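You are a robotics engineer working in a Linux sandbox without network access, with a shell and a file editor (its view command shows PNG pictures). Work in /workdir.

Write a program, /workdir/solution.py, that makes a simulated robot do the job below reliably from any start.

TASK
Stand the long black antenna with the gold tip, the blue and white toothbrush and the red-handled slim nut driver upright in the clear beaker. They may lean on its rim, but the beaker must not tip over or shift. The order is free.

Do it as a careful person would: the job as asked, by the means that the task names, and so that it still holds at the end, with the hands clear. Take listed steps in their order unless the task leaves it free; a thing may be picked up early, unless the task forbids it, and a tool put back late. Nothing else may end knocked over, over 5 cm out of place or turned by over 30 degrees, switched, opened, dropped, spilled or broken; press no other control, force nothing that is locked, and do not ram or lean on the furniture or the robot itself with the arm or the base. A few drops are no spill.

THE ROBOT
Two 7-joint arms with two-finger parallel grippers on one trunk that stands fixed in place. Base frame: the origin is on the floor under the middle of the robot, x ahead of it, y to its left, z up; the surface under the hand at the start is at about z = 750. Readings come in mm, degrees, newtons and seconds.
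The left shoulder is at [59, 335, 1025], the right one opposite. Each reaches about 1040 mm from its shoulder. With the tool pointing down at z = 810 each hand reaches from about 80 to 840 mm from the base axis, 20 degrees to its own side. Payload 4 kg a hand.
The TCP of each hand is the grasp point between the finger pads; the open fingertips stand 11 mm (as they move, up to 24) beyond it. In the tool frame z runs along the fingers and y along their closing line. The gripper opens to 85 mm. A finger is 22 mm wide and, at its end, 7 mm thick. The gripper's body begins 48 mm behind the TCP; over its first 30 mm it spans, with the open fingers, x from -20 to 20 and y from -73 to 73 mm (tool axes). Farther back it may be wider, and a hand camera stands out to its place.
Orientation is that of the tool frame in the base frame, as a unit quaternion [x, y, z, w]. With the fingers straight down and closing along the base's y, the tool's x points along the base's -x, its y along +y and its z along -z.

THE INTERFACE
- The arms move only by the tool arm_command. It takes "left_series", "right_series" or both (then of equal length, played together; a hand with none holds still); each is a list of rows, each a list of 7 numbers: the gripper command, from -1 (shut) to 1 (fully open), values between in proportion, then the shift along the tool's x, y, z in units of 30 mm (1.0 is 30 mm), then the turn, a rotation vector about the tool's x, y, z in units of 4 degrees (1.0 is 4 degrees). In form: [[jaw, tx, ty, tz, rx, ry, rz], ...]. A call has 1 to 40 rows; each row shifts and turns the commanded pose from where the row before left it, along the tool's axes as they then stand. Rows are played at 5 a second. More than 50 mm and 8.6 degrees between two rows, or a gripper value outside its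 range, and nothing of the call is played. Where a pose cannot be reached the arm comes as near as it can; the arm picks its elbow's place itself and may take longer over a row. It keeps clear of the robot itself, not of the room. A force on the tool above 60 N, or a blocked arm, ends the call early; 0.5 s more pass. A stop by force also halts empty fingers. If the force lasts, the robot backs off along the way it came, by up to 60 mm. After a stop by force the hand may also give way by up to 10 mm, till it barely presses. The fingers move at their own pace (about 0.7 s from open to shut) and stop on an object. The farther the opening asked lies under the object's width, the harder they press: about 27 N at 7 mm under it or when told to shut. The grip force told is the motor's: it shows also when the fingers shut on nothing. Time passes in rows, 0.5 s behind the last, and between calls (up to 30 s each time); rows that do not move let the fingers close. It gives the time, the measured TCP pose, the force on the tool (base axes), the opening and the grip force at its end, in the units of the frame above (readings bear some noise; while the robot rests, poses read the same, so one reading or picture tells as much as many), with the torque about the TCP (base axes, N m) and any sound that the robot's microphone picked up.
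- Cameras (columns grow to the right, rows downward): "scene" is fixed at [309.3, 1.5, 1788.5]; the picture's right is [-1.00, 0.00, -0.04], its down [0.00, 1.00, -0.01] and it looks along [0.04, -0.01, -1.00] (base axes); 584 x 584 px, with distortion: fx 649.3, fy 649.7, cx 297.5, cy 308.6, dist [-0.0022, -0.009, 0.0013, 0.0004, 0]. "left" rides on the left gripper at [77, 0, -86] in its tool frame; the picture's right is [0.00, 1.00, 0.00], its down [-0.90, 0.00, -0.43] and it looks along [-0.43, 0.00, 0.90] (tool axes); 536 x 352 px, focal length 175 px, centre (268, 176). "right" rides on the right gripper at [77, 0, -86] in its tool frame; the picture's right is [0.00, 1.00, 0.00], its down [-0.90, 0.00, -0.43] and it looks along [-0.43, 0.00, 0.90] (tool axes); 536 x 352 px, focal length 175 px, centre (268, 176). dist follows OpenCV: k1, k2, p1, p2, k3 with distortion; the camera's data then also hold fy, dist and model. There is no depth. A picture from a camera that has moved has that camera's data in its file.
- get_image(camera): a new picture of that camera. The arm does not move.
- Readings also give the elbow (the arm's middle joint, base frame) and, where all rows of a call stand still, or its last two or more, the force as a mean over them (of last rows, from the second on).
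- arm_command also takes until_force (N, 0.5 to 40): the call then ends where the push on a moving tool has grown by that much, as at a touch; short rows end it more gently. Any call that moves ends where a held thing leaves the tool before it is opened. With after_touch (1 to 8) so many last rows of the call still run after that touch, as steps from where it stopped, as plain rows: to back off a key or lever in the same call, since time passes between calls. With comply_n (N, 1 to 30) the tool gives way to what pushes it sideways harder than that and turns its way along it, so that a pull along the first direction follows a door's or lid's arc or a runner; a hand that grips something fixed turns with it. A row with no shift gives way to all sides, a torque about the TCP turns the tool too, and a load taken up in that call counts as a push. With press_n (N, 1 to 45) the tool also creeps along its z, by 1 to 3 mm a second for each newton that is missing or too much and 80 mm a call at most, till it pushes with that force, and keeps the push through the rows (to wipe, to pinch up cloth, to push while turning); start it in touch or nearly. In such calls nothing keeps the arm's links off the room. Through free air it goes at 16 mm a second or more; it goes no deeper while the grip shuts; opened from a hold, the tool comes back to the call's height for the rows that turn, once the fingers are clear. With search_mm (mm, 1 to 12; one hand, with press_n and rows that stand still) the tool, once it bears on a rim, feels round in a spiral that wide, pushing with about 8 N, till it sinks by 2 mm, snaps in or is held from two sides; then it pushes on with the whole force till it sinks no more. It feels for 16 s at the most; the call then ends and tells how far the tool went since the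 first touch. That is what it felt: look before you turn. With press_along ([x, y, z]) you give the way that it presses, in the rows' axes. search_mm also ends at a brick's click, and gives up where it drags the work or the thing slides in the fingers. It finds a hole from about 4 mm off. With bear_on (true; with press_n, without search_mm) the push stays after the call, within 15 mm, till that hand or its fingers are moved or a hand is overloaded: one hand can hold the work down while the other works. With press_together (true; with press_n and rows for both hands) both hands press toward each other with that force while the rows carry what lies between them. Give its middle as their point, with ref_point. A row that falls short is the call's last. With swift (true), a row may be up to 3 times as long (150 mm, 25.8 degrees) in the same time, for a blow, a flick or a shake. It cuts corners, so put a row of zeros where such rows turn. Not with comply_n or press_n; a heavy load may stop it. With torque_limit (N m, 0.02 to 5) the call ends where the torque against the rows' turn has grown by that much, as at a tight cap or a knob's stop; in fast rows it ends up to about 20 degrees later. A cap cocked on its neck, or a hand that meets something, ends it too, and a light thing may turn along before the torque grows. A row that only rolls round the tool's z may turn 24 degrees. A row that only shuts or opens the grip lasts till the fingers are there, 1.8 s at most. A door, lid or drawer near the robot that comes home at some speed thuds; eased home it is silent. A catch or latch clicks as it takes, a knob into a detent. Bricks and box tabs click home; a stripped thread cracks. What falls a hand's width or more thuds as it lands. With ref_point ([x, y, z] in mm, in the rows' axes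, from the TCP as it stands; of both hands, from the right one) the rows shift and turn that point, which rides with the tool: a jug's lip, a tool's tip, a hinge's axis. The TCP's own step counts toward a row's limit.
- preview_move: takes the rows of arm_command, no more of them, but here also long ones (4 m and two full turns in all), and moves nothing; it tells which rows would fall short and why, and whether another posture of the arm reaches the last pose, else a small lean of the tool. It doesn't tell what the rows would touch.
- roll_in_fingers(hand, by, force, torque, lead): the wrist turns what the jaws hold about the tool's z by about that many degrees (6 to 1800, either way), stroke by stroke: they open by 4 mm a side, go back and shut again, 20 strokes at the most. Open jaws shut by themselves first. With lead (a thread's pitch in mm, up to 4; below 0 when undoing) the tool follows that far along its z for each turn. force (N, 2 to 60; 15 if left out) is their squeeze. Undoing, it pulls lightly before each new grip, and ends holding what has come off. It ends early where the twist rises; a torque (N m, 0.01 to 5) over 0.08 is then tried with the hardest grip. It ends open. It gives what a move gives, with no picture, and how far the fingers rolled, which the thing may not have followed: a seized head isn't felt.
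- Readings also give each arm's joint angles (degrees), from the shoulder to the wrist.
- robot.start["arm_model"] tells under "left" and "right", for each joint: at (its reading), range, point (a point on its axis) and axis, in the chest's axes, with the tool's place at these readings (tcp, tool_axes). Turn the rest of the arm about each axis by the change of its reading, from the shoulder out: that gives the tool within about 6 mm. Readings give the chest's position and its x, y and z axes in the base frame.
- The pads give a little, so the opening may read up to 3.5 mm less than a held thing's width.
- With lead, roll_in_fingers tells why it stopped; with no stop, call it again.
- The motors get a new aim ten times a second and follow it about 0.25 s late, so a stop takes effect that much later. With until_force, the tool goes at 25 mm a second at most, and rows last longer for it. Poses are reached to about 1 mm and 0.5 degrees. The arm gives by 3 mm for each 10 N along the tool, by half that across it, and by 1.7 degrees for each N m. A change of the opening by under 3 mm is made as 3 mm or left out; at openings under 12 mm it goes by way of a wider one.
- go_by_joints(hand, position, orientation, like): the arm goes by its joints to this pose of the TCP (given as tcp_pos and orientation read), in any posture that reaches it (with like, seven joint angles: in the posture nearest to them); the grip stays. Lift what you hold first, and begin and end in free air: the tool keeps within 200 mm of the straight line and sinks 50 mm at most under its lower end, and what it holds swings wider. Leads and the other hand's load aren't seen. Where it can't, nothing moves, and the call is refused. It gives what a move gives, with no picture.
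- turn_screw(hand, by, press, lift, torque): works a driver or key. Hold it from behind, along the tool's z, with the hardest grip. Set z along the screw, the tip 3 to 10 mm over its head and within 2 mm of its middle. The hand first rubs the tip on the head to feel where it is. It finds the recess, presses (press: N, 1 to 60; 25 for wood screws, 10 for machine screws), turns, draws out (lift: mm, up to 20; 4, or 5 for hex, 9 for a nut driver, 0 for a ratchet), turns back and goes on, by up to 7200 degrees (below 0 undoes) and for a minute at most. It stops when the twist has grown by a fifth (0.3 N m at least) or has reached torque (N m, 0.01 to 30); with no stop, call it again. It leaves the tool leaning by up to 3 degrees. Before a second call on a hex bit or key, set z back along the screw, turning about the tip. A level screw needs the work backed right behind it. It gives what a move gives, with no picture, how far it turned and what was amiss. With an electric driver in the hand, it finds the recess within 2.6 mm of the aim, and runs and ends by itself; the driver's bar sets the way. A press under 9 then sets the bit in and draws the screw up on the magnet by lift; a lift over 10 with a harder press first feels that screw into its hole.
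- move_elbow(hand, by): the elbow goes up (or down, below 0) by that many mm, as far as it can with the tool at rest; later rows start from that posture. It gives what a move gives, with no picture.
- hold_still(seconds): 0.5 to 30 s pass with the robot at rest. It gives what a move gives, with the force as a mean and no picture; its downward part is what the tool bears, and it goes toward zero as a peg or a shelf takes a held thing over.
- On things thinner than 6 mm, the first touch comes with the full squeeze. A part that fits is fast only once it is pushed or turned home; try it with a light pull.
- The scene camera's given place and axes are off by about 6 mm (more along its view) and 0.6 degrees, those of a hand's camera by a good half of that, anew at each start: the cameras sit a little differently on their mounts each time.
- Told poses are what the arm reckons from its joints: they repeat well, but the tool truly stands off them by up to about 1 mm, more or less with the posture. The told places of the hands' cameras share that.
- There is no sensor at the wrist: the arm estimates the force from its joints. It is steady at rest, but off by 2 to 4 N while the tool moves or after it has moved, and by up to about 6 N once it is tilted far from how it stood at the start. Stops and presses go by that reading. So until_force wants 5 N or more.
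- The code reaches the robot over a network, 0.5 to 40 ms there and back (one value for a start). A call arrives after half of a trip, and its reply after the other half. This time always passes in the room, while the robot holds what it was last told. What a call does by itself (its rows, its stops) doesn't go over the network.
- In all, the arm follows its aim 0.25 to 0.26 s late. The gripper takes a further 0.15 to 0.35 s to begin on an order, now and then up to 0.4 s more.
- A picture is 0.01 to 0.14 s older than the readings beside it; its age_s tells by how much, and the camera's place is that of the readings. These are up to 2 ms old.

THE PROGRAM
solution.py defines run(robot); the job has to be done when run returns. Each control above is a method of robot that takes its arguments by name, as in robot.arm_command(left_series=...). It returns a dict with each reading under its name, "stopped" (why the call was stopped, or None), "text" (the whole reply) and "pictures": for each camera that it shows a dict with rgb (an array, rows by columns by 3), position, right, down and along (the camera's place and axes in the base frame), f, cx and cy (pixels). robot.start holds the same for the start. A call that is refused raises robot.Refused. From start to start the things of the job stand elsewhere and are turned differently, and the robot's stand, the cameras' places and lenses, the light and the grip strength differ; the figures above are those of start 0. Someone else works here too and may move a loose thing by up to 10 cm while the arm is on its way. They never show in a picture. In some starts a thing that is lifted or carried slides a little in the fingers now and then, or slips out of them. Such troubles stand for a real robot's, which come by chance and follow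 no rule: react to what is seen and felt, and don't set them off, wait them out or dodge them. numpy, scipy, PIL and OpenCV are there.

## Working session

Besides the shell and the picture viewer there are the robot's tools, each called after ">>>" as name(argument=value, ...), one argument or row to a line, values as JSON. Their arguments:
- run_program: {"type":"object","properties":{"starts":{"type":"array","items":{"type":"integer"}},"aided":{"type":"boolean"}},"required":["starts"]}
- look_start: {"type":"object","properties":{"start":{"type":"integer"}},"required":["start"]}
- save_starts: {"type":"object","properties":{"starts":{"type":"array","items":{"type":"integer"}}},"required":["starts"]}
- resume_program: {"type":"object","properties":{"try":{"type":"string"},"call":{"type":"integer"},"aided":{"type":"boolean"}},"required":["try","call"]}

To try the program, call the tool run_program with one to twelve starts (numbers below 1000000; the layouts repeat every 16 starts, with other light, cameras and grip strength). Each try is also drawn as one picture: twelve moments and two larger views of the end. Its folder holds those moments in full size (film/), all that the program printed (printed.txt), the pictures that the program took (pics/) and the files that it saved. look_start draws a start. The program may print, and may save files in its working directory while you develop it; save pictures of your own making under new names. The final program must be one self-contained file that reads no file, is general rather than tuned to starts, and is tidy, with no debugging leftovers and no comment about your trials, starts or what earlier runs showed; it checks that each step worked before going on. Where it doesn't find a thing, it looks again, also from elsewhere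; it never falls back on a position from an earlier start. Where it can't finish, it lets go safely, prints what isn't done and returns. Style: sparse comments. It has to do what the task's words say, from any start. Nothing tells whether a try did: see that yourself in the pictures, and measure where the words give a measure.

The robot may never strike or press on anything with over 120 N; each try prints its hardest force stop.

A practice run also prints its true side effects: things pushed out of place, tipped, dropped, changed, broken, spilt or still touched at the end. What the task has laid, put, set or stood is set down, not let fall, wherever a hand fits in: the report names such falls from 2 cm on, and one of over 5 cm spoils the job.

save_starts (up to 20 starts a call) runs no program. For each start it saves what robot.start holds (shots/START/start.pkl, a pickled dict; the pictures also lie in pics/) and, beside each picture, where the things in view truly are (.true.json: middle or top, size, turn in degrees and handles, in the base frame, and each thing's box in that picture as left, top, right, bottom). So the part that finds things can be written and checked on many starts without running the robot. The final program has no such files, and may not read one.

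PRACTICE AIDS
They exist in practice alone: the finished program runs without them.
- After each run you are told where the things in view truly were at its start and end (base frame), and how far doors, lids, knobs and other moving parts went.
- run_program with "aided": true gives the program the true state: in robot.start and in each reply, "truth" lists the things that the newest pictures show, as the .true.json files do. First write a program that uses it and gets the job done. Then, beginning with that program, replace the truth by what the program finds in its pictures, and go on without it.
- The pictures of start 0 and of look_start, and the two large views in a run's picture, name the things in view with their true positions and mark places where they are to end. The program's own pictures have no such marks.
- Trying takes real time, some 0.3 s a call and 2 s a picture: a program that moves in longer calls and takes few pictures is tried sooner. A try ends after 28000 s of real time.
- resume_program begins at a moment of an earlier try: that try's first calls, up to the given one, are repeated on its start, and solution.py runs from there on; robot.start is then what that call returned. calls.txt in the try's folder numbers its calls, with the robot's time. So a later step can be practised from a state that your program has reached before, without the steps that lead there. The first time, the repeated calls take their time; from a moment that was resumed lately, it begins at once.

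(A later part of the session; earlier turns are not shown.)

>>> run_program(
  starts=[427,428,429,430,431,432,433,434,436,437,438,467],
)

```text
start 427: the program ran to its end; ended at 662 s after 288 calls; force stops 0; side effects: none; picture: runs/055_start427/film.png
truly, at the start (base frame, mm): toothbrush middle [317.0, 36.0, 758.0], turned 92.0 degrees; beaker middle [517.0, -248.0, 785.0], turned 3.0 degrees; nut driver middle [446.0, 210.0, 759.0], turned -121.0 degrees; long antenna middle [511.0, -2.0, 755.0], turned -132.0 degrees; sponge middle [390.0, -430.0, 766.0]; front right bare motor middle [662.0, -334.0, 771.0], turned to -0.0 degrees (shut 0.0, open 360.0); third head strap link middle [720.0, -140.0, 762.0], turned to -0.0 degrees (shut -60.0, open 60.0); second head strap link middle [733.0, -169.0, 762.0], turned to -0.0 degrees (shut -60.0, open 60.0); fourth head strap link middle [741.0, -114.0, 762.0], turned to -0.0 degrees (shut -60.0, open 60.0)
truly, at the end (base frame, mm): toothbrush middle [484.0, -243.0, 842.0], turned 173.0 degrees; beaker middle [517.0, -248.0, 785.0], turned 3.0 degrees; nut driver middle [523.0, -263.0, 831.0], turned 97.0 degrees; long antenna middle [557.0, -224.0, 854.0], turned -150.0 degrees; cleaning dish middle [390.0, -580.0, 763.0], turned 180.0 degrees; sponge middle [390.0, -430.0, 766.0]; pliers middle [422.0, -730.0, 758.0], turned -100.0 degrees; dish cloth middle [449.0, 470.0, 751.0], its own corners [[584.0, 631.0, 751.0], [290.0, 604.0, 752.0], [312.0, 311.0, 751.0], [610.0, 333.0, 752.0]], 100% lying open
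truly, parts that move: front right bare motor turns from 0 (shut) to 360 (open) degrees: -0 at the start, -0 to -0 on the way, -0 at the end; third head strap link turns from -60 (shut) to 60 (open) degrees: -0 at the start, -0 to -0 on the way, -0 at the end; second head strap link turns from -60 (shut) to 60 (open) degrees: -0 at the start, -0 to -0 on the way, -0 at the end; fourth head strap link turns from -60 (shut) to 60 (open) degrees: -0 at the start, -0 to -0 on the way, -0 at the end; rear right bare motor turns from 0 (shut) to 360 (open) degrees: -0 at the start, -0 to -0 on the way, -0 at the end; front left bare motor turns from 0 (shut) to 360 (open) degrees: 0 at the start, 0 to 0 on the way, 0 at the end; rear left bare motor turns from 0 (shut) to 360 (open) degrees: 0 at the start, 0 to 0 on the way, 0 at the end; seventh head strap link turns from -60 (shut) to 60 (open) degrees: -0 at the start, -0 to -0 on the way, -0 at the end
All three stand in the beaker.

start 428: the program ran to its end; ended at 516 s after 225 calls; force stops 0; side effects: none; picture: runs/055_start428/film.png
truly, at the start (base frame, mm): toothbrush middle [538.0, -105.0, 758.0], turned 123.0 degrees; beaker middle [388.0, -222.0, 785.0], turned 117.0 degrees; nut driver middle [257.0, 188.0, 759.0], turned -26.0 degrees; long antenna middle [622.0, 144.0, 755.0], turned -27.0 degrees; front right bare motor middle [612.0, -284.0, 771.0], turned to -0.0 degrees (shut 0.0, open 360.0); sponge middle [340.0, -380.0, 766.0]; second head strap link middle [683.0, -119.0, 762.0], turned to -0.0 degrees (shut -60.0, open 60.0); third head strap link middle [670.0, -90.0, 762.0], turned to -0.0 degrees (shut -60.0, open 60.0); bare quadcopter middle [715.0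, -338.0, 780.0], turned -162.0 degrees; first head strap link middle [709.0, -134.0, 762.0], turned to -0.0 degrees (shut -60.0, open 60.0); rear right bare motor middle [754.0, -238.0, 771.0], turned to -0.0 degrees (shut 0.0, open 360.0); front left bare motor middle [663.0, -442.0, 771.0], turned to 0.0 degrees (shut 0.0, open 360.0); spiral cable wrap middle [708.0, -102.0, 756.0], turned 112.0 degrees; fourth head strap link middle [691.0, -64.0, 762.0], turned to -0.0 degrees (shut -60.0, open 60.0); fifth head strap link middle [726.0, -57.0, 762.0], turned to -0.0 degrees (shut -60.0, open 60.0); sixth head strap link middle [758.0, -62.0, 762.0], turned to -0.0 degrees (shut -60.0, open 60.0)
truly, at the end (base frame, mm): toothbrush middle [362.0, -198.0, 837.0], turned 147.0 degrees; beaker middle [388.0, -222.0, 785.0], turned 117.0 degrees; nut driver middle [389.0, -236.0, 831.0], turned 60.0 degrees; long antenna middle [433.0, -216.0, 855.0], turned -169.0 degrees; cleaning dish middle [340.0, -530.0, 763.0], turned 180.0 degrees; pliers middle [372.0, -680.0, 758.0], turned -100.0 degrees; dish cloth middle [399.0, 520.0, 751.0], its own corners [[534.0, 681.0, 751.0], [240.0, 654.0, 752.0], [262.0, 361.0, 751.0], [560.0, 383.0, 752.0]], 100% lying open; sponge middle [340.0, -380.0, 766.0]
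truly, parts that move: front right bare motor turns from 0 (shut) to 360 (open) degrees: -0 at the start, -0 to -0 on the way, -0 at the end; second head strap link turns from -60 (shut) to 60 (open) degrees: -0 at the start, -0 to -0 on the way, -0 at the end; third head strap link turns from -60 (shut) to 60 (open) degrees: -0 at the start, -0 to -0 on the way, -0 at the end; first head strap link turns from -60 (shut) to 60 (open) degrees: -0 at the start, -0 to -0 on the way, -0 at the end; rear right bare motor turns from 0 (shut) to 360 (open) degrees: -0 at the start, -0 to -0 on the way, -0 at the end; front left bare motor turns from 0 (shut) to 360 (open) degrees: 0 at the start, 0 to 0 on the way, 0 at the end; fourth head strap link turns from -60 (shut) to 60 (open) degrees: -0 at the start, -0 to -0 on the way, -0 at the end; fifth head strap link turns from -60 (shut) to 60 (open) degrees: -0 at the start, -0 to -0 on the way, -0 at the end
All three stand in the beaker.

start 429: the program ran to its end; ended at 579 s after 263 calls; force stops 0; side effects: none; picture: runs/055_start429/film.png
truly, at the start (base frame, mm): toothbrush middle [588.0, 42.0, 758.0], turned -180.0 degrees; beaker middle [362.0, 16.0, 785.0], turned 74.0 degrees; nut driver middle [375.0, 313.0, 759.0], turned -175.0 degrees; long antenna middle [586.0, 256.0, 755.0], turned -143.0 degrees; front right bare motor middle [612.0, -234.0, 771.0], turned to -0.0 degrees (shut 0.0, open 360.0); third head strap link middle [670.0, -40.0, 762.0], turned to -0.0 degrees (shut -60.0, open 60.0); second head strap link middle [683.0, -69.0, 762.0], turned to -0.0 degrees (shut -60.0, open 60.0); fourth head strap link middle [691.0, -14.0, 762.0], turned to -0.0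 degrees (shut -60.0, open 60.0); first head strap link middle [709.0, -84.0, 762.0], turned to -0.0 degrees (shut -60.0, open 60.0); spiral cable wrap middle [708.0, -52.0, 756.0], turned 112.0 degrees; sponge middle [340.0, -330.0, 766.0]; fifth head strap link middle [726.0, -7.0, 762.0], turned to -0.0 degrees (shut -60.0, open 60.0); rear right bare motor middle [754.0, -188.0, 771.0], turned to -0.0 degrees (shut 0.0, open 360.0); sixth head strap link middle [758.0, -12.0, 762.0], turned to -0.0 degrees (shut -60.0, open 60.0); bare quadcopter middle [715.0, -288.0, 780.0], turned -162.0 degrees; seventh head strap link middle [788.0, -2.0, 761.0], turned to -0.0 degrees (shut -60.0, open 60.0)
truly, at the end (base frame, mm): toothbrush middle [335.0, 41.0, 836.0], turned 142.0 degrees; beaker middle [362.0, 16.0, 785.0], turned 74.0 degrees; nut driver middle [363.0, 1.0, 831.0], turned -96.0 degrees; long antenna middle [406.0, 29.0, 855.0], turned -160.0 degrees; pliers middle [372.0, -630.0, 758.0], turned -100.0 degrees; cleaning dish middle [340.0, -480.0, 763.0], turned 180.0 degrees; dish cloth middle [399.0, 570.0, 751.0], its own corners [[534.0, 731.0, 751.0], [240.0, 704.0, 752.0], [262.0, 411.0, 751.0], [560.0, 433.0, 752.0]], 100% lying open; sponge middle [340.0, -330.0, 766.0]
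truly, parts that move: front right bare motor turns from 0 (shut) to 360 (open) degrees: -0 at the start, -0 to -0 on the way, -0 at the end; third head strap link turns from -60 (shut) to 60 (open) degrees: -0 at the start, -0 to -0 on the way, -0 at the end; second head strap link turns from -60 (shut) to 60 (open) degrees: -0 at the start, -0 to -0 on the way, -0 at the end; fourth head strap link turns from -60 (shut) to 60 (open) degrees: -0 at the start, -0 to -0 on the way, -0 at the end; first head strap link turns from -60 (shut) to 60 (open) degrees: -0 at the start, -0 to -0 on the way, -0 at the end; fifth head strap link turns from -60 (shut) to 60 (open) degrees: -0 at the start, -0 to -0 on the way, -0 at the end; rear right bare motor turns from 0 (shut) to 360 (open) degrees: -0 at the start, -0 to -0 on the way, -0 at the end; sixth head strap link turns from -60 (shut) to 60 (open) degrees: -0 at the start, -0 to -0 on the way, -0 at the end
All three stand in the beaker.

start 430: the program ran to its end; ended at 752 s after 321 calls; force stops 0; side effects: none; picture: runs/055_start430/film.png
truly, at the start (base frame, mm): toothbrush middle [435.0, -207.0, 758.0], turned 64.0 degrees; beaker middle [281.0, -243.0, 785.0], turned 23.0 degrees; nut driver middle [618.0, 43.0, 759.0], turned -145.0 degrees; long antenna middle [358.0, 29.0, 755.0], turned 10.0 degrees; sponge middle [340.0, -380.0, 766.0]; front right bare motor middle [612.0, -284.0, 771.0], turned to -0.0 degrees (shut 0.0, open 360.0); cleaning dish middle [340.0, -530.0, 763.0], turned 180.0 degrees; front left bare motor middle [663.0, -442.0, 771.0], turned to 0.0 degrees (shut 0.0, open 360.0); bare quadcopter middle [715.0, -338.0, 780.0], turned -162.0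 degrees
truly, at the end (base frame, mm): toothbrush middle [261.0, -219.0, 844.0], turned 137.0 degrees; beaker middle [281.0, -243.0, 785.0], turned 23.0 degrees; nut driver middle [276.0, -256.0, 831.0], turned -79.0 degrees; long antenna middle [326.0, -253.0, 854.0], turned -180.0 degrees; cleaning dish middle [340.0, -530.0, 763.0], turned 180.0 degrees; pliers middle [372.0, -680.0, 758.0], turned -100.0 degrees; dish cloth middle [399.0, 520.0, 751.0], its own corners [[534.0, 681.0, 751.0], [240.0, 654.0, 752.0], [262.0, 361.0, 751.0], [560.0, 383.0, 752.0]], 100% lying open; sponge middle [340.0, -380.0, 766.0]; lid middle [440.0, -900.0, 893.0], turned 150.0 degrees; alcohol bottle middle [440.0, -900.0, 824.0], turned 150.0 degrees
truly, parts that move: front right bare motor turns from 0 (shut) to 360 (open) degrees: -0 at the start, -0 to -0 on the way, -0 at the end; front left bare motor turns from 0 (shut) to 360 (open) degrees: 0 at the start, 0 to 0 on the way, 0 at the end; second head strap link turns from -60 (shut) to 60 (open) degrees: -0 at the start, -0 to -0 on the way, -0 at the end; third head strap link turns from -60 (shut) to 60 (open) degrees: -0 at the start, -0 to -0 on the way, -0 at the end; first head strap link turns from -60 (shut) to 60 (open) degrees: -0 at the start, -0 to -0 on the way, -0 at the end; rear right bare motor turns from 0 (shut) to 360 (open) degrees: -0 at the start, -0 to -0 on the way, -0 at the end; fourth head strap link turns from -60 (shut) to 60 (open) degrees: -0 at the start, -0 to -0 on the way, -0 at the end; fifth head strap link turns from -60 (shut) to 60 (open) degrees: -0 at the start, -0 to -0 on the way, -0 at the end
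Setback: no free way for the right arm
All three stand in the beaker.

start 431: the program ran to its end; ended at 480 s after 210 calls; force stops 0; side effects: none; picture: runs/055_start431/film.png
truly, at the start (base frame, mm): toothbrush middle [486.0, -168.0, 758.0], turned -106.0 degrees; beaker middle [308.0, -47.0, 785.0], turned 121.0 degrees; nut driver middle [368.0, 93.0, 759.0], turned -94.0 degrees; long antenna middle [586.0, 119.0, 755.0], turned -117.0 degrees; sponge middle [340.0, -180.0, 766.0]; front right bare motor middle [612.0, -84.0, 771.0], turned to -0.0 degrees (shut 0.0, open 360.0); cleaning dish middle [340.0, -330.0, 763.0], turned 180.0 degrees; front left bare motor middle [663.0, -242.0, 771.0], turned to 0.0 degrees (shut 0.0, open 360.0); bare quadcopter middle [716.0, -138.0, 780.0], turned -162.0 degrees; third head strap link middle [670.0, 110.0, 762.0], turned to -0.0 degrees (shut -60.0, open 60.0); rear right bare motor middle [754.0, -38.0, 771.0], turned to -0.0 degrees (shut 0.0, open 360.0); second head strap link middle [683.0, 81.0, 762.0], turned to -0.0 degrees (shut -60.0, open 60.0); fourth head strap link middle [691.0, 136.0, 762.0], turned to -0.0 degrees (shut -60.0, open 60.0); first head strap link middle [709.0, 66.0, 762.0], turned to -0.0 degrees (shut -60.0, open 60.0)
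truly, at the end (base frame, mm): toothbrush middle [295.0, -12.0, 837.0], turned 118.0 degrees; beaker middle [308.0, -47.0, 785.0], turned 121.0 degrees; nut driver middle [303.0, -61.0, 831.0], turned -95.0 degrees; long antenna middle [353.0, -56.0, 855.0], turned 170.0 degrees; alcohol bottle middle [440.0, -700.0, 824.0], turned 150.0 degrees; pliers middle [372.0, -480.0, 758.0], turned -100.0 degrees; dish cloth middle [399.0, 720.0, 751.0], its own corners [[534.0, 881.0, 751.0], [240.0, 854.0, 752.0], [262.0, 561.0, 751.0], [560.0, 583.0, 752.0]], 100% lying open; cleaning dish middle [340.0, -330.0, 763.0], turned 180.0 degrees; third right small parts cabinet drawer middle [354.0, -955.0, 852.0], slid to 0.0 (shut 0.0, open 125.0); insulating tape middle [580.0, -680.0, 759.0], turned 180.0 degrees
truly, parts that move: front right bare motor turns from 0 (shut) to 360 (open) degrees: -0 at the start, -0 to -0 on the way, -0 at the end; front left bare motor turns from 0 (shut) to 360 (open) degrees: 0 at the start, 0 to 0 on the way, 0 at the end; third head strap link turns from -60 (shut) to 60 (open) degrees: -0 at the start, -0 to -0 on the way, -0 at the end; rear right bare motor turns from 0 (shut) to 360 (open) degrees: -0 at the start, -0 to -0 on the way, -0 at the end; second head strap link turns from -60 (shut) to 60 (open) degrees: -0 at the start, -0 to -0 on the way, -0 at the end; fourth head strap link turns from -60 (shut) to 60 (open) degrees: -0 at the start, -0 to -0 on the way, -0 at the end; first head strap link turns from -60 (shut) to 60 (open) degrees: -0 at the start, -0 to -0 on the way, -0 at the end; rear left bare motor turns from 0 (shut) to 360 (open) degrees: 0 at the start, 0 to 0 on the way, 0 at the end
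All three stand in the beaker.

start 432: the program ran to its end; ended at 533 s after 225 calls; force stops 0; side effects: none; picture: runs/055_start432/film.png
truly, at the start (base frame, mm): toothbrush middle [336.0, 83.0, 758.0], turned -79.0 degrees; beaker middle [333.0, -63.0, 785.0], turned 81.0 degrees; nut driver middle [517.0, -124.0, 759.0], turned -83.0 degrees; long antenna middle [619.0, 91.0, 755.0], turned 97.0 degrees; front right bare motor middle [612.0, -284.0, 771.0], turned to -0.0 degrees (shut 0.0, open 360.0); sponge middle [340.0, -380.0, 766.0]; second head strap link middle [683.0, -119.0, 762.0], turned to -0.0 degrees (shut -60.0, open 60.0); third head strap link middle [670.0, -90.0, 762.0], turned to -0.0 degrees (shut -60.0, open 60.0); first head strap link middle [709.0, -134.0, 762.0], turned to -0.0 degrees (shut -60.0, open 60.0); bare quadcopter middle [715.0, -338.0, 780.0], turned -162.0 degrees; rear right bare motor middle [754.0, -238.0, 771.0], turned to -0.0 degrees (shut 0.0, open 360.0); spiral cable wrap middle [708.0, -102.0, 756.0], turned 112.0 degrees; fourth head strap link middle [691.0, -64.0, 762.0], turned to -0.0 degrees (shut -60.0, open 60.0); front left bare motor middle [663.0, -442.0, 771.0], turned to 0.0 degrees (shut 0.0, open 360.0); fifth head strap link middle [726.0, -57.0, 762.0], turned to -0.0 degrees (shut -60.0, open 60.0); sixth head strap link middle [758.0, -62.0, 762.0], turned to -0.0 degrees (shut -60.0, open 60.0)
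truly, at the end (base frame, mm): toothbrush middle [317.0, -30.0, 840.0], turned 132.0 degrees; beaker middle [333.0, -63.0, 785.0], turned 81.0 degrees; nut driver middle [329.0, -75.0, 831.0], turned -72.0 degrees; long antenna middle [376.0, -81.0, 854.0], turned 137.0 degrees; cleaning dish middle [340.0, -530.0, 763.0], turned 180.0 degrees; pliers middle [372.0, -680.0, 758.0], turned -100.0 degrees; dish cloth middle [399.0, 520.0, 751.0], its own corners [[534.0, 681.0, 751.0], [240.0, 654.0, 752.0], [262.0, 361.0, 751.0], [560.0, 383.0, 752.0]], 100% lying open; sponge middle [340.0, -380.0, 766.0]
truly, parts that move: front right bare motor turns from 0 (shut) to 360 (open) degrees: -0 at the start, -0 to -0 on the way, -0 at the end; second head strap link turns from -60 (shut) to 60 (open) degrees: -0 at the start, -0 to -0 on the way, -0 at the end; third head strap link turns from -60 (shut) to 60 (open) degrees: -0 at the start, -0 to -0 on the way, -0 at the end; first head strap link turns from -60 (shut) to 60 (open) degrees: -0 at the start, -0 to -0 on the way, -0 at the end; rear right bare motor turns from 0 (shut) to 360 (open) degrees: -0 at the start, -0 to -0 on the way, -0 at the end; fourth head strap link turns from -60 (shut) to 60 (open) degrees: -0 at the start, -0 to -0 on the way, -0 at the end; front left bare motor turns from 0 (shut) to 360 (open) degrees: 0 at the start, 0 to 0 on the way, 0 at the end; fifth head strap link turns from -60 (shut) to 60 (open) degrees: -0 at the start, -0 to -0 on the way, -0 at the end
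All three stand in the beaker.

start 433: the program ran to its end; ended at 593 s after 265 calls; force stops 0; side effects: none; picture: runs/055_start433/film.png
truly, at the start (base frame, mm): toothbrush middle [503.0, -220.0, 758.0], turned -121.0 degrees; beaker middle [413.0, -16.0, 785.0], turned 115.0 degrees; nut driver middle [673.0, 69.0, 759.0], turned 97.0 degrees; long antenna middle [471.0, 284.0, 755.0], turned 9.0 degrees; front right bare motor middle [612.0, -284.0, 771.0], turned to -0.0 degrees (shut 0.0, open 360.0); sponge middle [340.0, -380.0, 766.0]; third head strap link middle [670.0, -90.0, 762.0], turned to -0.0 degrees (shut -60.0, open 60.0); second head strap link middle [683.0, -119.0, 762.0], turned to -0.0 degrees (shut -60.0, open 60.0); first head strap link middle [709.0, -134.0, 762.0], turned to -0.0 degrees (shut -60.0, open 60.0); fourth head strap link middle [691.0, -64.0, 762.0], turned to -0.0 degrees (shut -60.0, open 60.0); spiral cable wrap middle [708.0, -102.0, 756.0], turned 112.0 degrees; fifth head strap link middle [726.0, -57.0, 762.0], turned to -0.0 degrees (shut -60.0, open 60.0); rear right bare motor middle [754.0, -238.0, 771.0], turned to -0.0 degrees (shut 0.0, open 360.0); bare quadcopter middle [715.0, -338.0, 780.0], turned -162.0 degrees
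truly, at the end (base frame, mm): toothbrush middle [448.0, -16.0, 840.0], turned -4.0 degrees; beaker middle [413.0, -16.0, 785.0], turned 116.0 degrees; nut driver middle [405.0, -26.0, 831.0], turned 150.0 degrees; long antenna middle [375.0, -14.0, 856.0], turned -29.0 degrees; cleaning dish middle [340.0, -530.0, 763.0], turned 180.0 degrees; pliers middle [372.0, -680.0, 758.0], turned -100.0 degrees; dish cloth middle [399.0, 520.0, 751.0], its own corners [[534.0, 681.0, 751.0], [240.0, 654.0, 752.0], [262.0, 361.0, 751.0], [560.0, 383.0, 752.0]], 100% lying open; sponge middle [340.0, -380.0, 766.0]
truly, parts that move: front right bare motor turns from 0 (shut) to 360 (open) degrees: -0 at the start, -0 to -0 on the way, -0 at the end; third head strap link turns from -60 (shut) to 60 (open) degrees: -0 at the start, -0 to -0 on the way, -0 at the end; second head strap link turns from -60 (shut) to 60 (open) degrees: -0 at the start, -0 to -0 on the way, -0 at the end; first head strap link turns from -60 (shut) to 60 (open) degrees: -0 at the start, -0 to -0 on the way, -0 at the end; fourth head strap link turns from -60 (shut) to 60 (open) degrees: -0 at the start, -0 to -0 on the way, -0 at the end; fifth head strap link turns from -60 (shut) to 60 (open) degrees: -0 at the start, -0 to -0 on the way, -0 at the end; rear right bare motor turns from 0 (shut) to 360 (open) degrees: -0 at the start, -0 to -0 on the way, -0 at the end; sixth head strap link turns from -60 (shut) to 60 (open) degrees: -0 at the start, -0 to -0 on the way, -0 at the end
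All three stand in the beaker.

start 434: the program ran to its end; ended at 486 s after 213 calls; force stops 0; side effects: none; picture: runs/055_start434/film.png
truly, at the start (base frame, mm): toothbrush middle [402.0, 83.0, 758.0], turned 76.0 degrees; beaker middle [429.0, -93.0, 785.0], turned 153.0 degrees; nut driver middle [592.0, 25.0, 759.0], turned 64.0 degrees; long antenna middle [454.0, 268.0, 755.0], turned -161.0 degrees; front right bare motor middle [612.0, -284.0, 771.0], turned to -0.0 degrees (shut 0.0, open 360.0); dish cloth middle [399.0, 520.0, 751.0], its own corners [[534.0, 681.0, 751.0], [240.0, 654.0, 752.0], [262.0, 361.0, 751.0], [560.0, 383.0, 752.0]], 100% lying open; third head strap link middle [670.0, -90.0, 762.0], turned to -0.0 degrees (shut -60.0, open 60.0); sponge middle [340.0, -380.0, 766.0]; second head strap link middle [683.0, -119.0, 762.0], turned to -0.0 degrees (shut -60.0, open 60.0); fourth head strap link middle [691.0, -64.0, 762.0], turned to -0.0 degrees (shut -60.0, open 60.0); first head strap link middle [709.0, -134.0, 762.0], turned to -0.0 degrees (shut -60.0, open 60.0); spiral cable wrap middle [708.0, -102.0, 756.0], turned 112.0 degrees; fifth head strap link middle [726.0, -57.0, 762.0], turned to -0.0 degrees (shut -60.0, open 60.0); rear right bare motor middle [754.0, -238.0, 771.0], turned to -0.0 degrees (shut 0.0, open 360.0); bare quadcopter middle [715.0, -338.0, 780.0], turned -162.0 degrees; sixth head strap link middle [758.0, -62.0, 762.0], turned to -0.0 degrees (shut -60.0, open 60.0)
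truly, at the end (base frame, mm): toothbrush middle [398.0, -74.0, 840.0], turned 154.0 degrees; beaker middle [429.0, -93.0, 785.0], turned 153.0 degrees; nut driver middle [434.0, -106.0, 831.0], turned -27.0 degrees; long antenna middle [478.0, -100.0, 851.0], turned 150.0 degrees; cleaning dish middle [340.0, -530.0, 763.0], turned 180.0 degrees; pliers middle [372.0, -680.0, 758.0], turned -100.0 degrees; dish cloth middle [399.0, 520.0, 751.0], its own corners [[534.0, 681.0, 751.0], [240.0, 654.0, 752.0], [262.0, 361.0, 751.0], [560.0, 383.0, 752.0]], 100% lying open; sponge middle [340.0, -380.0, 766.0]
truly, parts that move: front right bare motor turns from 0 (shut) to 360 (open) degrees: -0 at the start, -0 to -0 on the way, -0 at the end; third head strap link turns from -60 (shut) to 60 (open) degrees: -0 at the start, -0 to -0 on the way, -0 at the end; second head strap link turns from -60 (shut) to 60 (open) degrees: -0 at the start, -0 to -0 on the way, -0 at the end; fourth head strap link turns from -60 (shut) to 60 (open) degrees: -0 at the start, -0 to -0 on the way, -0 at the end; first head strap link turns from -60 (shut) to 60 (open) degrees: -0 at the start, -0 to -0 on the way, -0 at the end; fifth head strap link turns from -60 (shut) to 60 (open) degrees: -0 at the start, -0 to -0 on the way, -0 at the end; rear right bare motor turns from 0 (shut) to 360 (open) degrees: -0 at the start, -0 to -0 on the way, -0 at the end; sixth head strap link turns from -60 (shut) to 60 (open) degrees: -0 at the start, -0 to -0 on the way, -0 at the end
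All three stand in the beaker.

start 436: the program ran to its end; ended at 535 s after 242 calls; force stops 0; side effects: none; picture: runs/055_start436/film.png
truly, at the start (base frame, mm): toothbrush middle [606.0, -10.0, 758.0], turned -21.0 degrees; beaker middle [602.0, -115.0, 785.0], turned 134.0 degrees; nut driver middle [478.0, 239.0, 759.0], turned -109.0 degrees; long antenna middle [324.0, 289.0, 755.0], turned -166.0 degrees; dish cloth middle [399.0, 520.0, 751.0], its own corners [[534.0, 681.0, 751.0], [240.0, 654.0, 752.0], [262.0, 361.0, 751.0], [560.0, 383.0, 752.0]], 100% lying open; third head strap link middle [670.0, -90.0, 762.0], turned to -0.0 degrees (shut -60.0, open 60.0); second head strap link middle [683.0, -119.0, 762.0], turned to -0.0 degrees (shut -60.0, open 60.0); fourth head strap link middle [691.0, -64.0, 762.0], turned to -0.0 degrees (shut -60.0, open 60.0); front right bare motor middle [612.0, -284.0, 771.0], turned to -0.0 degrees (shut 0.0, open 360.0); first head strap link middle [709.0, -134.0, 762.0], turned to -0.0 degrees (shut -60.0, open 60.0); spiral cable wrap middle [708.0, -102.0, 756.0], turned 112.0 degrees; fifth head strap link middle [726.0, -57.0, 762.0], turned to -0.0 degrees (shut -60.0, open 60.0)
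truly, at the end (base frame, mm): toothbrush middle [631.0, -110.0, 833.0], turned 24.0 degrees; beaker middle [602.0, -115.0, 785.0], turned 133.0 degrees; nut driver middle [596.0, -100.0, 831.0], turned 160.0 degrees; long antenna middle [556.0, -115.0, 855.0], turned -4.0 degrees; cleaning dish middle [340.0, -530.0, 763.0], turned 180.0 degrees; pliers middle [372.0, -680.0, 758.0], turned -100.0 degrees; dish cloth middle [399.0, 520.0, 751.0], its own corners [[534.0, 681.0, 751.0], [240.0, 654.0, 752.0], [262.0, 361.0, 751.0], [560.0, 383.0, 752.0]], 100% lying open; sponge middle [340.0, -380.0, 766.0]
truly, parts that move: third head strap link turns from -60 (shut) to 60 (open) degrees: -0 at the start, -0 to -0 on the way, -0 at the end; second head strap link turns from -60 (shut) to 60 (open) degrees: -0 at the start, -0 to -0 on the way, -0 at the end; fourth head strap link turns from -60 (shut) to 60 (open) degrees: -0 at the start, -0 to -0 on the way, -0 at the end; front right bare motor turns from 0 (shut) to 360 (open) degrees: -0 at the start, -0 to -0 on the way, -0 at the end; first head strap link turns from -60 (shut) to 60 (open) degrees: -0 at the start, -0 to -0 on the way, -0 at the end; fifth head strap link turns from -60 (shut) to 60 (open) degrees: -0 at the start, -0 to -0 on the way, -0 at the end; rear right bare motor turns from 0 (shut) to 360 (open) degrees: -0 at the start, -0 to -0 on the way, -0 at the end; sixth head strap link turns from -60 (shut) to 60 (open) degrees: -0 at the start, -0 to -0 on the way, -0 at the end
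All three stand in the beaker.

start 437: the program ran to its end; ended at 496 s after 208 calls; force stops 0; side effects: none; picture: runs/055_start437/film.png
truly, at the start (base frame, mm): toothbrush middle [591.0, 10.0, 758.0], turned -35.0 degrees; beaker middle [334.0, -245.0, 785.0], turned -29.0 degrees; nut driver middle [384.0, 29.0, 759.0], turned -45.0 degrees; long antenna middle [467.0, 199.0, 755.0], turned -16.0 degrees; front right bare motor middle [612.0, -284.0, 771.0], turned to -0.0 degrees (shut 0.0, open 360.0); sponge middle [340.0, -380.0, 766.0]; third head strap link middle [670.0, -90.0, 762.0], turned to -0.0 degrees (shut -60.0, open 60.0); second head strap link middle [683.0, -119.0, 762.0], turned to -0.0 degrees (shut -60.0, open 60.0); first head strap link middle [709.0, -134.0, 762.0], turned to -0.0 degrees (shut -60.0, open 60.0)
truly, at the end (base frame, mm): toothbrush middle [313.0, -222.0, 845.0], turned 139.0 degrees; beaker middle [334.0, -245.0, 785.0], turned -29.0 degrees; nut driver middle [334.0, -258.0, 831.0], turned 117.0 degrees; long antenna middle [379.0, -239.0, 854.0], turned -173.0 degrees; cleaning dish middle [340.0, -530.0, 763.0], turned 180.0 degrees; pliers middle [372.0, -680.0, 758.0], turned -100.0 degrees; dish cloth middle [399.0, 520.0, 751.0], its own corners [[534.0, 681.0, 751.0], [240.0, 654.0, 752.0], [262.0, 361.0, 751.0], [560.0, 383.0, 752.0]], 100% lying open; sponge middle [340.0, -380.0, 766.0]
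truly, parts that move: front right bare motor turns from 0 (shut) to 360 (open) degrees: -0 at the start, -0 to -0 on the way, -0 at the end; third head strap link turns from -60 (shut) to 60 (open) degrees: -0 at the start, -0 to -0 on the way, -0 at the end; second head strap link turns from -60 (shut) to 60 (open) degrees: -0 at the start, -0 to -0 on the way, -0 at the end; first head strap link turns from -60 (shut) to 60 (open) degrees: -0 at the start, -0 to -0 on the way, -0 at the end; front left bare motor turns from 0 (shut) to 360 (open) degrees: 0 at the start, 0 to 0 on the way, 0 at the end; rear right bare motor turns from 0 (shut) to 360 (open) degrees: -0 at the start, -0 to -0 on the way, -0 at the end; fourth head strap link turns from -60 (shut) to 60 (open) degrees: -0 at the start, -0 to -0 on the way, -0 at the end; rear left bare motor turns from 0 (shut) to 360 (open) degrees: 0 at the start, 0 to 0 on the way, 0 at the end
All three stand in the beaker.

start 438: the program ran to its end; ended at 532 s after 224 calls; force stops 0; side effects: none; picture: runs/055_start438/film.png
truly, at the start (base frame, mm): toothbrush middle [554.0, 119.0, 758.0], turned 13.0 degrees; beaker middle [588.0, -127.0, 785.0], turned -15.0 degrees; nut driver middle [524.0, -23.0, 759.0], turned -163.0 degrees; long antenna middle [605.0, 256.0, 755.0], turned 32.0 degrees; front right bare motor middle [662.0, -284.0, 771.0], turned to -0.0 degrees (shut 0.0, open 360.0); sponge middle [390.0, -380.0, 766.0]; third head strap link middle [720.0, -90.0, 762.0], turned to -0.0 degrees (shut -60.0, open 60.0); second head strap link middle [733.0, -119.0, 762.0], turned to -0.0 degrees (shut -60.0, open 60.0); first head strap link middle [759.0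, -134.0, 762.0], turned to -0.0 degrees (shut -60.0, open 60.0); fourth head strap link middle [741.0, -64.0, 762.0], turned to -0.0 degrees (shut -60.0, open 60.0); spiral cable wrap middle [758.0, -102.0, 756.0], turned 112.0 degrees; dish cloth middle [449.0, 520.0, 751.0], its own corners [[584.0, 681.0, 751.0], [290.0, 654.0, 752.0], [312.0, 361.0, 751.0], [610.0, 383.0, 752.0]], 100% lying open; bare quadcopter middle [765.0, -338.0, 780.0], turned -162.0 degrees; rear right bare motor middle [804.0, -238.0, 771.0], turned to -0.0 degrees (shut 0.0, open 360.0); fifth head strap link middle [776.0, -57.0, 762.0], turned to -0.0 degrees (shut -60.0, open 60.0); front left bare motor middle [713.0, -442.0, 771.0], turned to 0.0 degrees (shut 0.0, open 360.0)
truly, at the end (base frame, mm): toothbrush middle [556.0, -120.0, 844.0], turned 166.0 degrees; beaker middle [588.0, -128.0, 785.0], turned -16.0 degrees; nut driver middle [594.0, -141.0, 831.0], turned 92.0 degrees; long antenna middle [616.0, -91.0, 854.0], turned -123.0 degrees; cleaning dish middle [390.0, -530.0, 763.0], turned 180.0 degrees; pliers middle [422.0, -680.0, 758.0], turned -100.0 degrees; dish cloth middle [449.0, 520.0, 751.0], its own corners [[584.0, 681.0, 751.0], [290.0, 654.0, 752.0], [312.0, 361.0, 751.0], [610.0, 383.0, 752.0]], 100% lying open; sponge middle [390.0, -380.0, 766.0]
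truly, parts that move: front right bare motor turns from 0 (shut) to 360 (open) degrees: -0 at the start, -0 to -0 on the way, -0 at the end; third head strap link turns from -60 (shut) to 60 (open) degrees: -0 at the start, -0 to -0 on the way, -0 at the end; second head strap link turns from -60 (shut) to 60 (open) degrees: -0 at the start, -0 to -0 on the way, -0 at the end; first head strap link turns from -60 (shut) to 60 (open) degrees: -0 at the start, -0 to -0 on the way, -0 at the end; fourth head strap link turns from -60 (shut) to 60 (open) degrees: -0 at the start, -0 to -0 on the way, -0 at the end; rear right bare motor turns from 0 (shut) to 360 (open) degrees: -0 at the start, -0 to -0 on the way, -0 at the end; fifth head strap link turns from -60 (shut) to 60 (open) degrees: -0 at the start, -0 to -0 on the way, -0 at the end; front left bare motor turns from 0 (shut) to 360 (open) degrees: 0 at the start, 0 to 0 on the way, 0 at the end
All three stand in the beaker.

start 467: the program ran to its end; ended at 1164 s after 510 calls; force stops 0; side effects: none; picture: runs/055_start467/film.png
truly, at the start (base frame, mm): toothbrush middle [609.0, -67.0, 758.0], turned 129.0 degrees; beaker middle [513.0, -434.0, 785.0], turned -4.0 degrees; nut driver middle [259.0, 21.0, 759.0], turned -83.0 degrees; long antenna middle [373.0, -132.0, 755.0], turned -22.0 degrees; fourth head strap link middle [691.0, -64.0, 762.0], turned to -0.0 degrees (shut -60.0, open 60.0); sponge middle [340.0, -380.0, 766.0]; third head strap link middle [670.0, -90.0, 762.0], turned to -0.0 degrees (shut -60.0, open 60.0); fifth head strap link middle [726.0, -57.0, 762.0], turned to -0.0 degrees (shut -60.0, open 60.0); second head strap link middle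 [683.0, -119.0, 762.0], turned to -0.0 degrees (shut -60.0, open 60.0); spiral cable wrap middle [708.0, -102.0, 756.0], turned 112.0 degrees; cleaning dish middle [340.0, -530.0, 763.0], turned 180.0 degrees; sixth head strap link middle [758.0, -62.0, 762.0], turned to -0.0 degrees (shut -60.0, open 60.0); first head strap link middle [709.0, -134.0, 762.0], turned to -0.0 degrees (shut -60.0, open 60.0); front right bare motor middle [612.0, -284.0, 771.0], turned to -0.0 degrees (shut 0.0, open 360.0); front left bare motor middle [663.0, -442.0, 771.0], turned to 0.0 degrees (shut 0.0, open 360.0); seventh head strap link middle [788.0, -52.0, 761.0], turned to -0.0 degrees (shut -60.0, open 60.0)
truly, at the end (base frame, mm): toothbrush middle [525.0, -405.0, 841.0], turned 51.0 degrees; beaker middle [513.0, -434.0, 785.0], turned -4.0 degrees; nut driver middle [522.0, -444.0, 831.0], turned 163.0 degrees; long antenna middle [470.0, -450.0, 855.0], turned 5.0 degrees; cleaning dish middle [340.0, -530.0, 763.0], turned 180.0 degrees; pliers middle [372.0, -680.0, 758.0], turned -100.0 degrees; dish cloth middle [399.0, 520.0, 751.0], its own corners [[534.0, 681.0, 751.0], [240.0, 654.0, 752.0], [262.0, 361.0, 751.0], [560.0, 383.0, 752.0]], 100% lying open; sponge middle [340.0, -380.0, 766.0]; alcohol bottle middle [440.0, -900.0, 824.0], turned 150.0 degrees
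truly, parts that move: fourth head strap link turns from -60 (shut) to 60 (open) degrees: -0 at the start, -0 to -0 on the way, -0 at the end; third head strap link turns from -60 (shut) to 60 (open) degrees: -0 at the start, -0 to -0 on the way, -0 at the end; fifth head strap link turns from -60 (shut) to 60 (open) degrees: -0 at the start, -0 to -0 on the way, -0 at the end; second head strap link turns from -60 (shut) to 60 (open) degrees: -0 at the start, -0 to -0 on the way, -0 at the end; sixth head strap link turns from -60 (shut) to 60 (open) degrees: -0 at the start, -0 to -0 on the way, -0 at the end; first head strap link turns from -60 (shut) to 60 (open) degrees: -0 at the start, -0 to -0 on the way, -0 at the end; front right bare motor turns from 0 (shut) to 360 (open) degrees: -0 at the start, -0 to -0 on the way, 0 at the end; front left bare motor turns from 0 (shut) to 360 (open) degrees: 0 at the start, 0 to 0 on the way, 0 at the end
Setback: the nut driver is not in the fingers
Setback: the antenna is not in the fingers
Setback: the toothbrush is not in the fingers
All three stand in the beaker.
```

```bash
cd /workdir && python - <<'E'
import cv2,glob,numpy as np
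ims=[]
for f in sorted(glob.glob('runs/055_start*/film.png')):
    im=cv2.imread(f)[600:1000,120:520].copy(); cv2.putText(im,f[14:17],(5,390),0,1,(0,255,255),2); ims.append(im)
cv2.imwrite('pics/end055.png',np.vstack([np.hstack(ims[i:i+4]) for i in range(0,12,4)]))
E
awk '{t=$2; if (t-p>9) print prev" -> "$0; p=t; prev=$0}' runs/055_start430/calls.txt; cmp solution.py /tmp/final_055.py && echo same
```

```text
21 44.7 s get_image -> 22 54.2 s go_by_joints
33 77.3 s get_image -> 34 96.4 s go_by_joints
61 140.1 s get_image -> 62 154.5 s arm_command
114 252.3 s get_image -> 115 262.2 s arm_command
172 370.8 s get_image -> 173 385.5 s arm_command
217 479.2 s get_image -> 218 489.9 s go_by_joints
232 520.1 s go_by_joints -> 233 551.7 s go_by_joints
254 593.8 s get_image -> 255 603.6 s go_by_joints
315 729.3 s get_image -> 316 742.3 s go_by_joints
same
```

View /workdir/pics/end055.png

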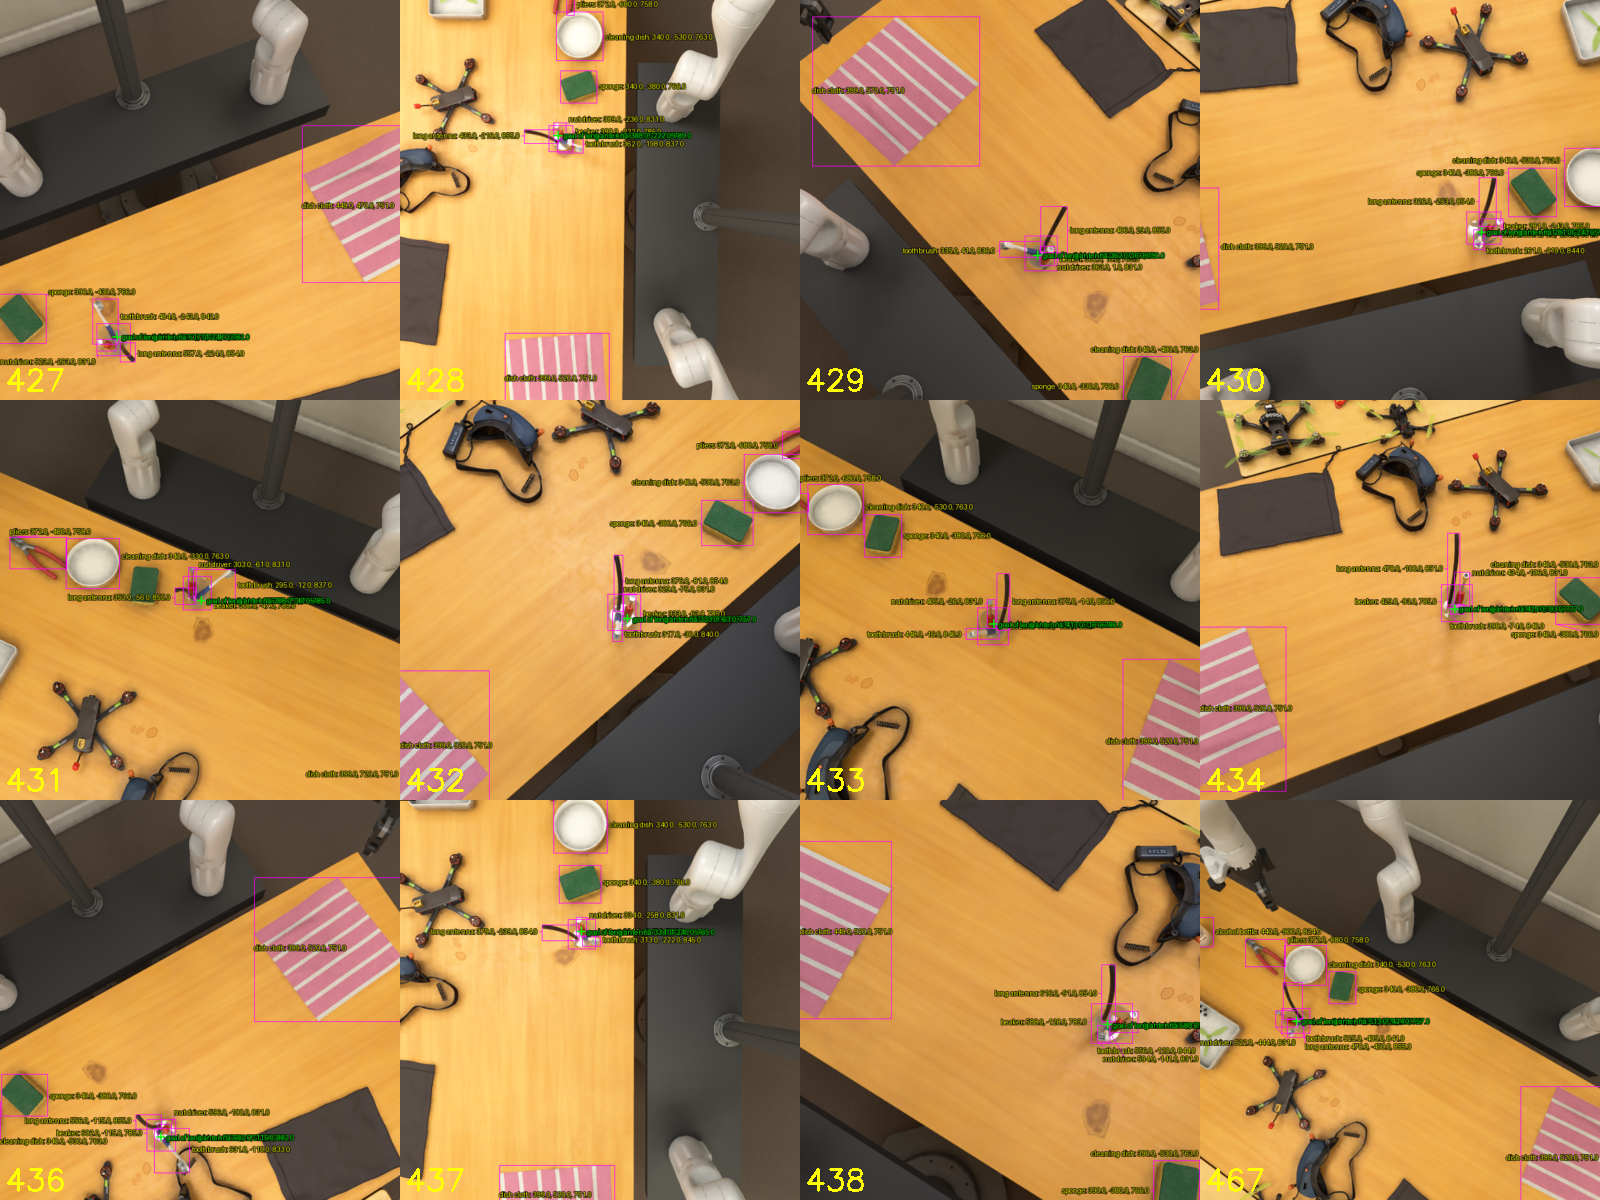

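View /workdir/runs/055_start430/film.png

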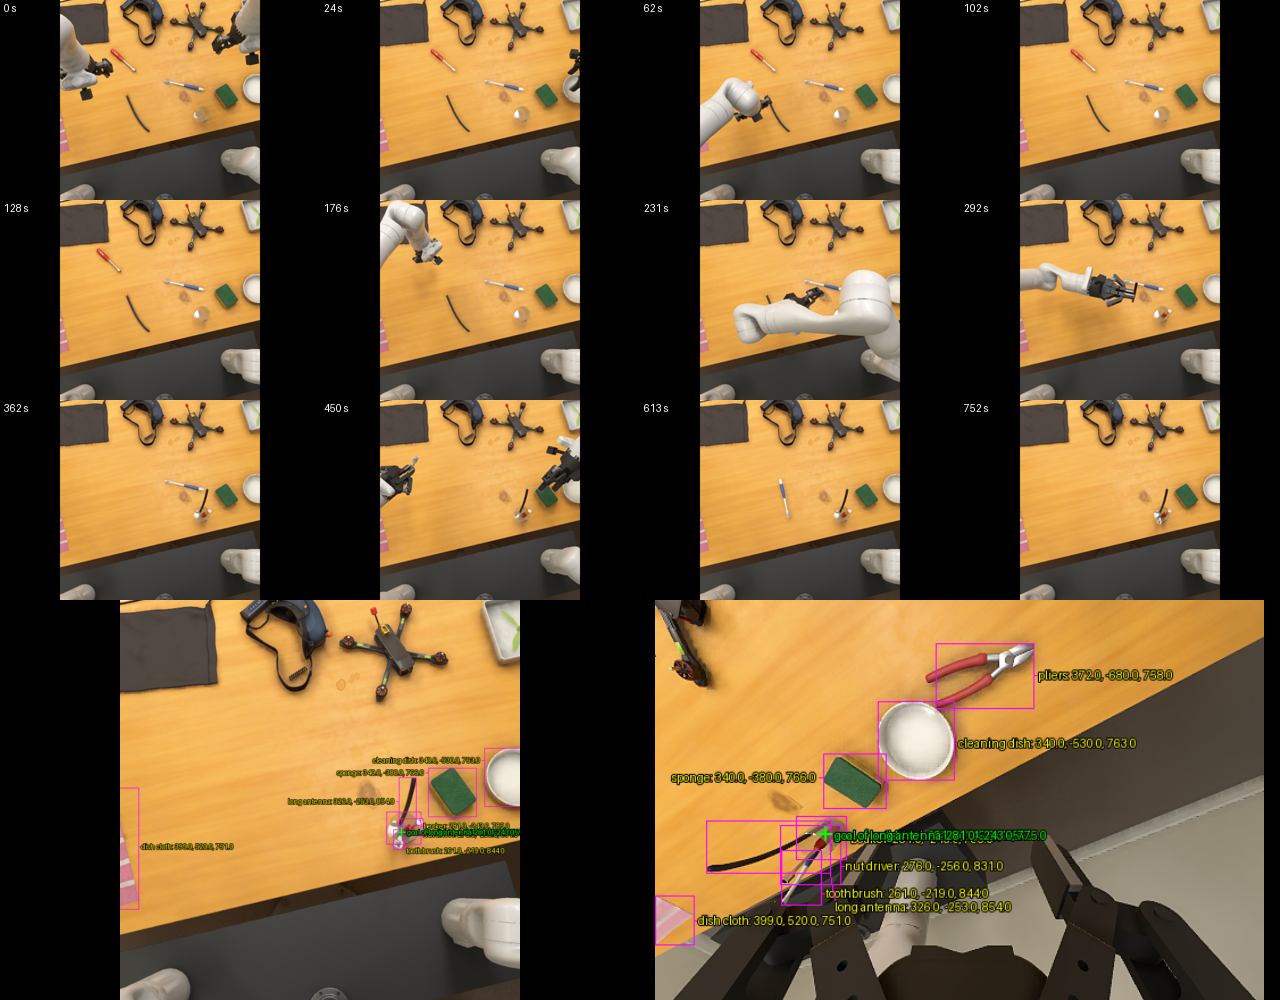

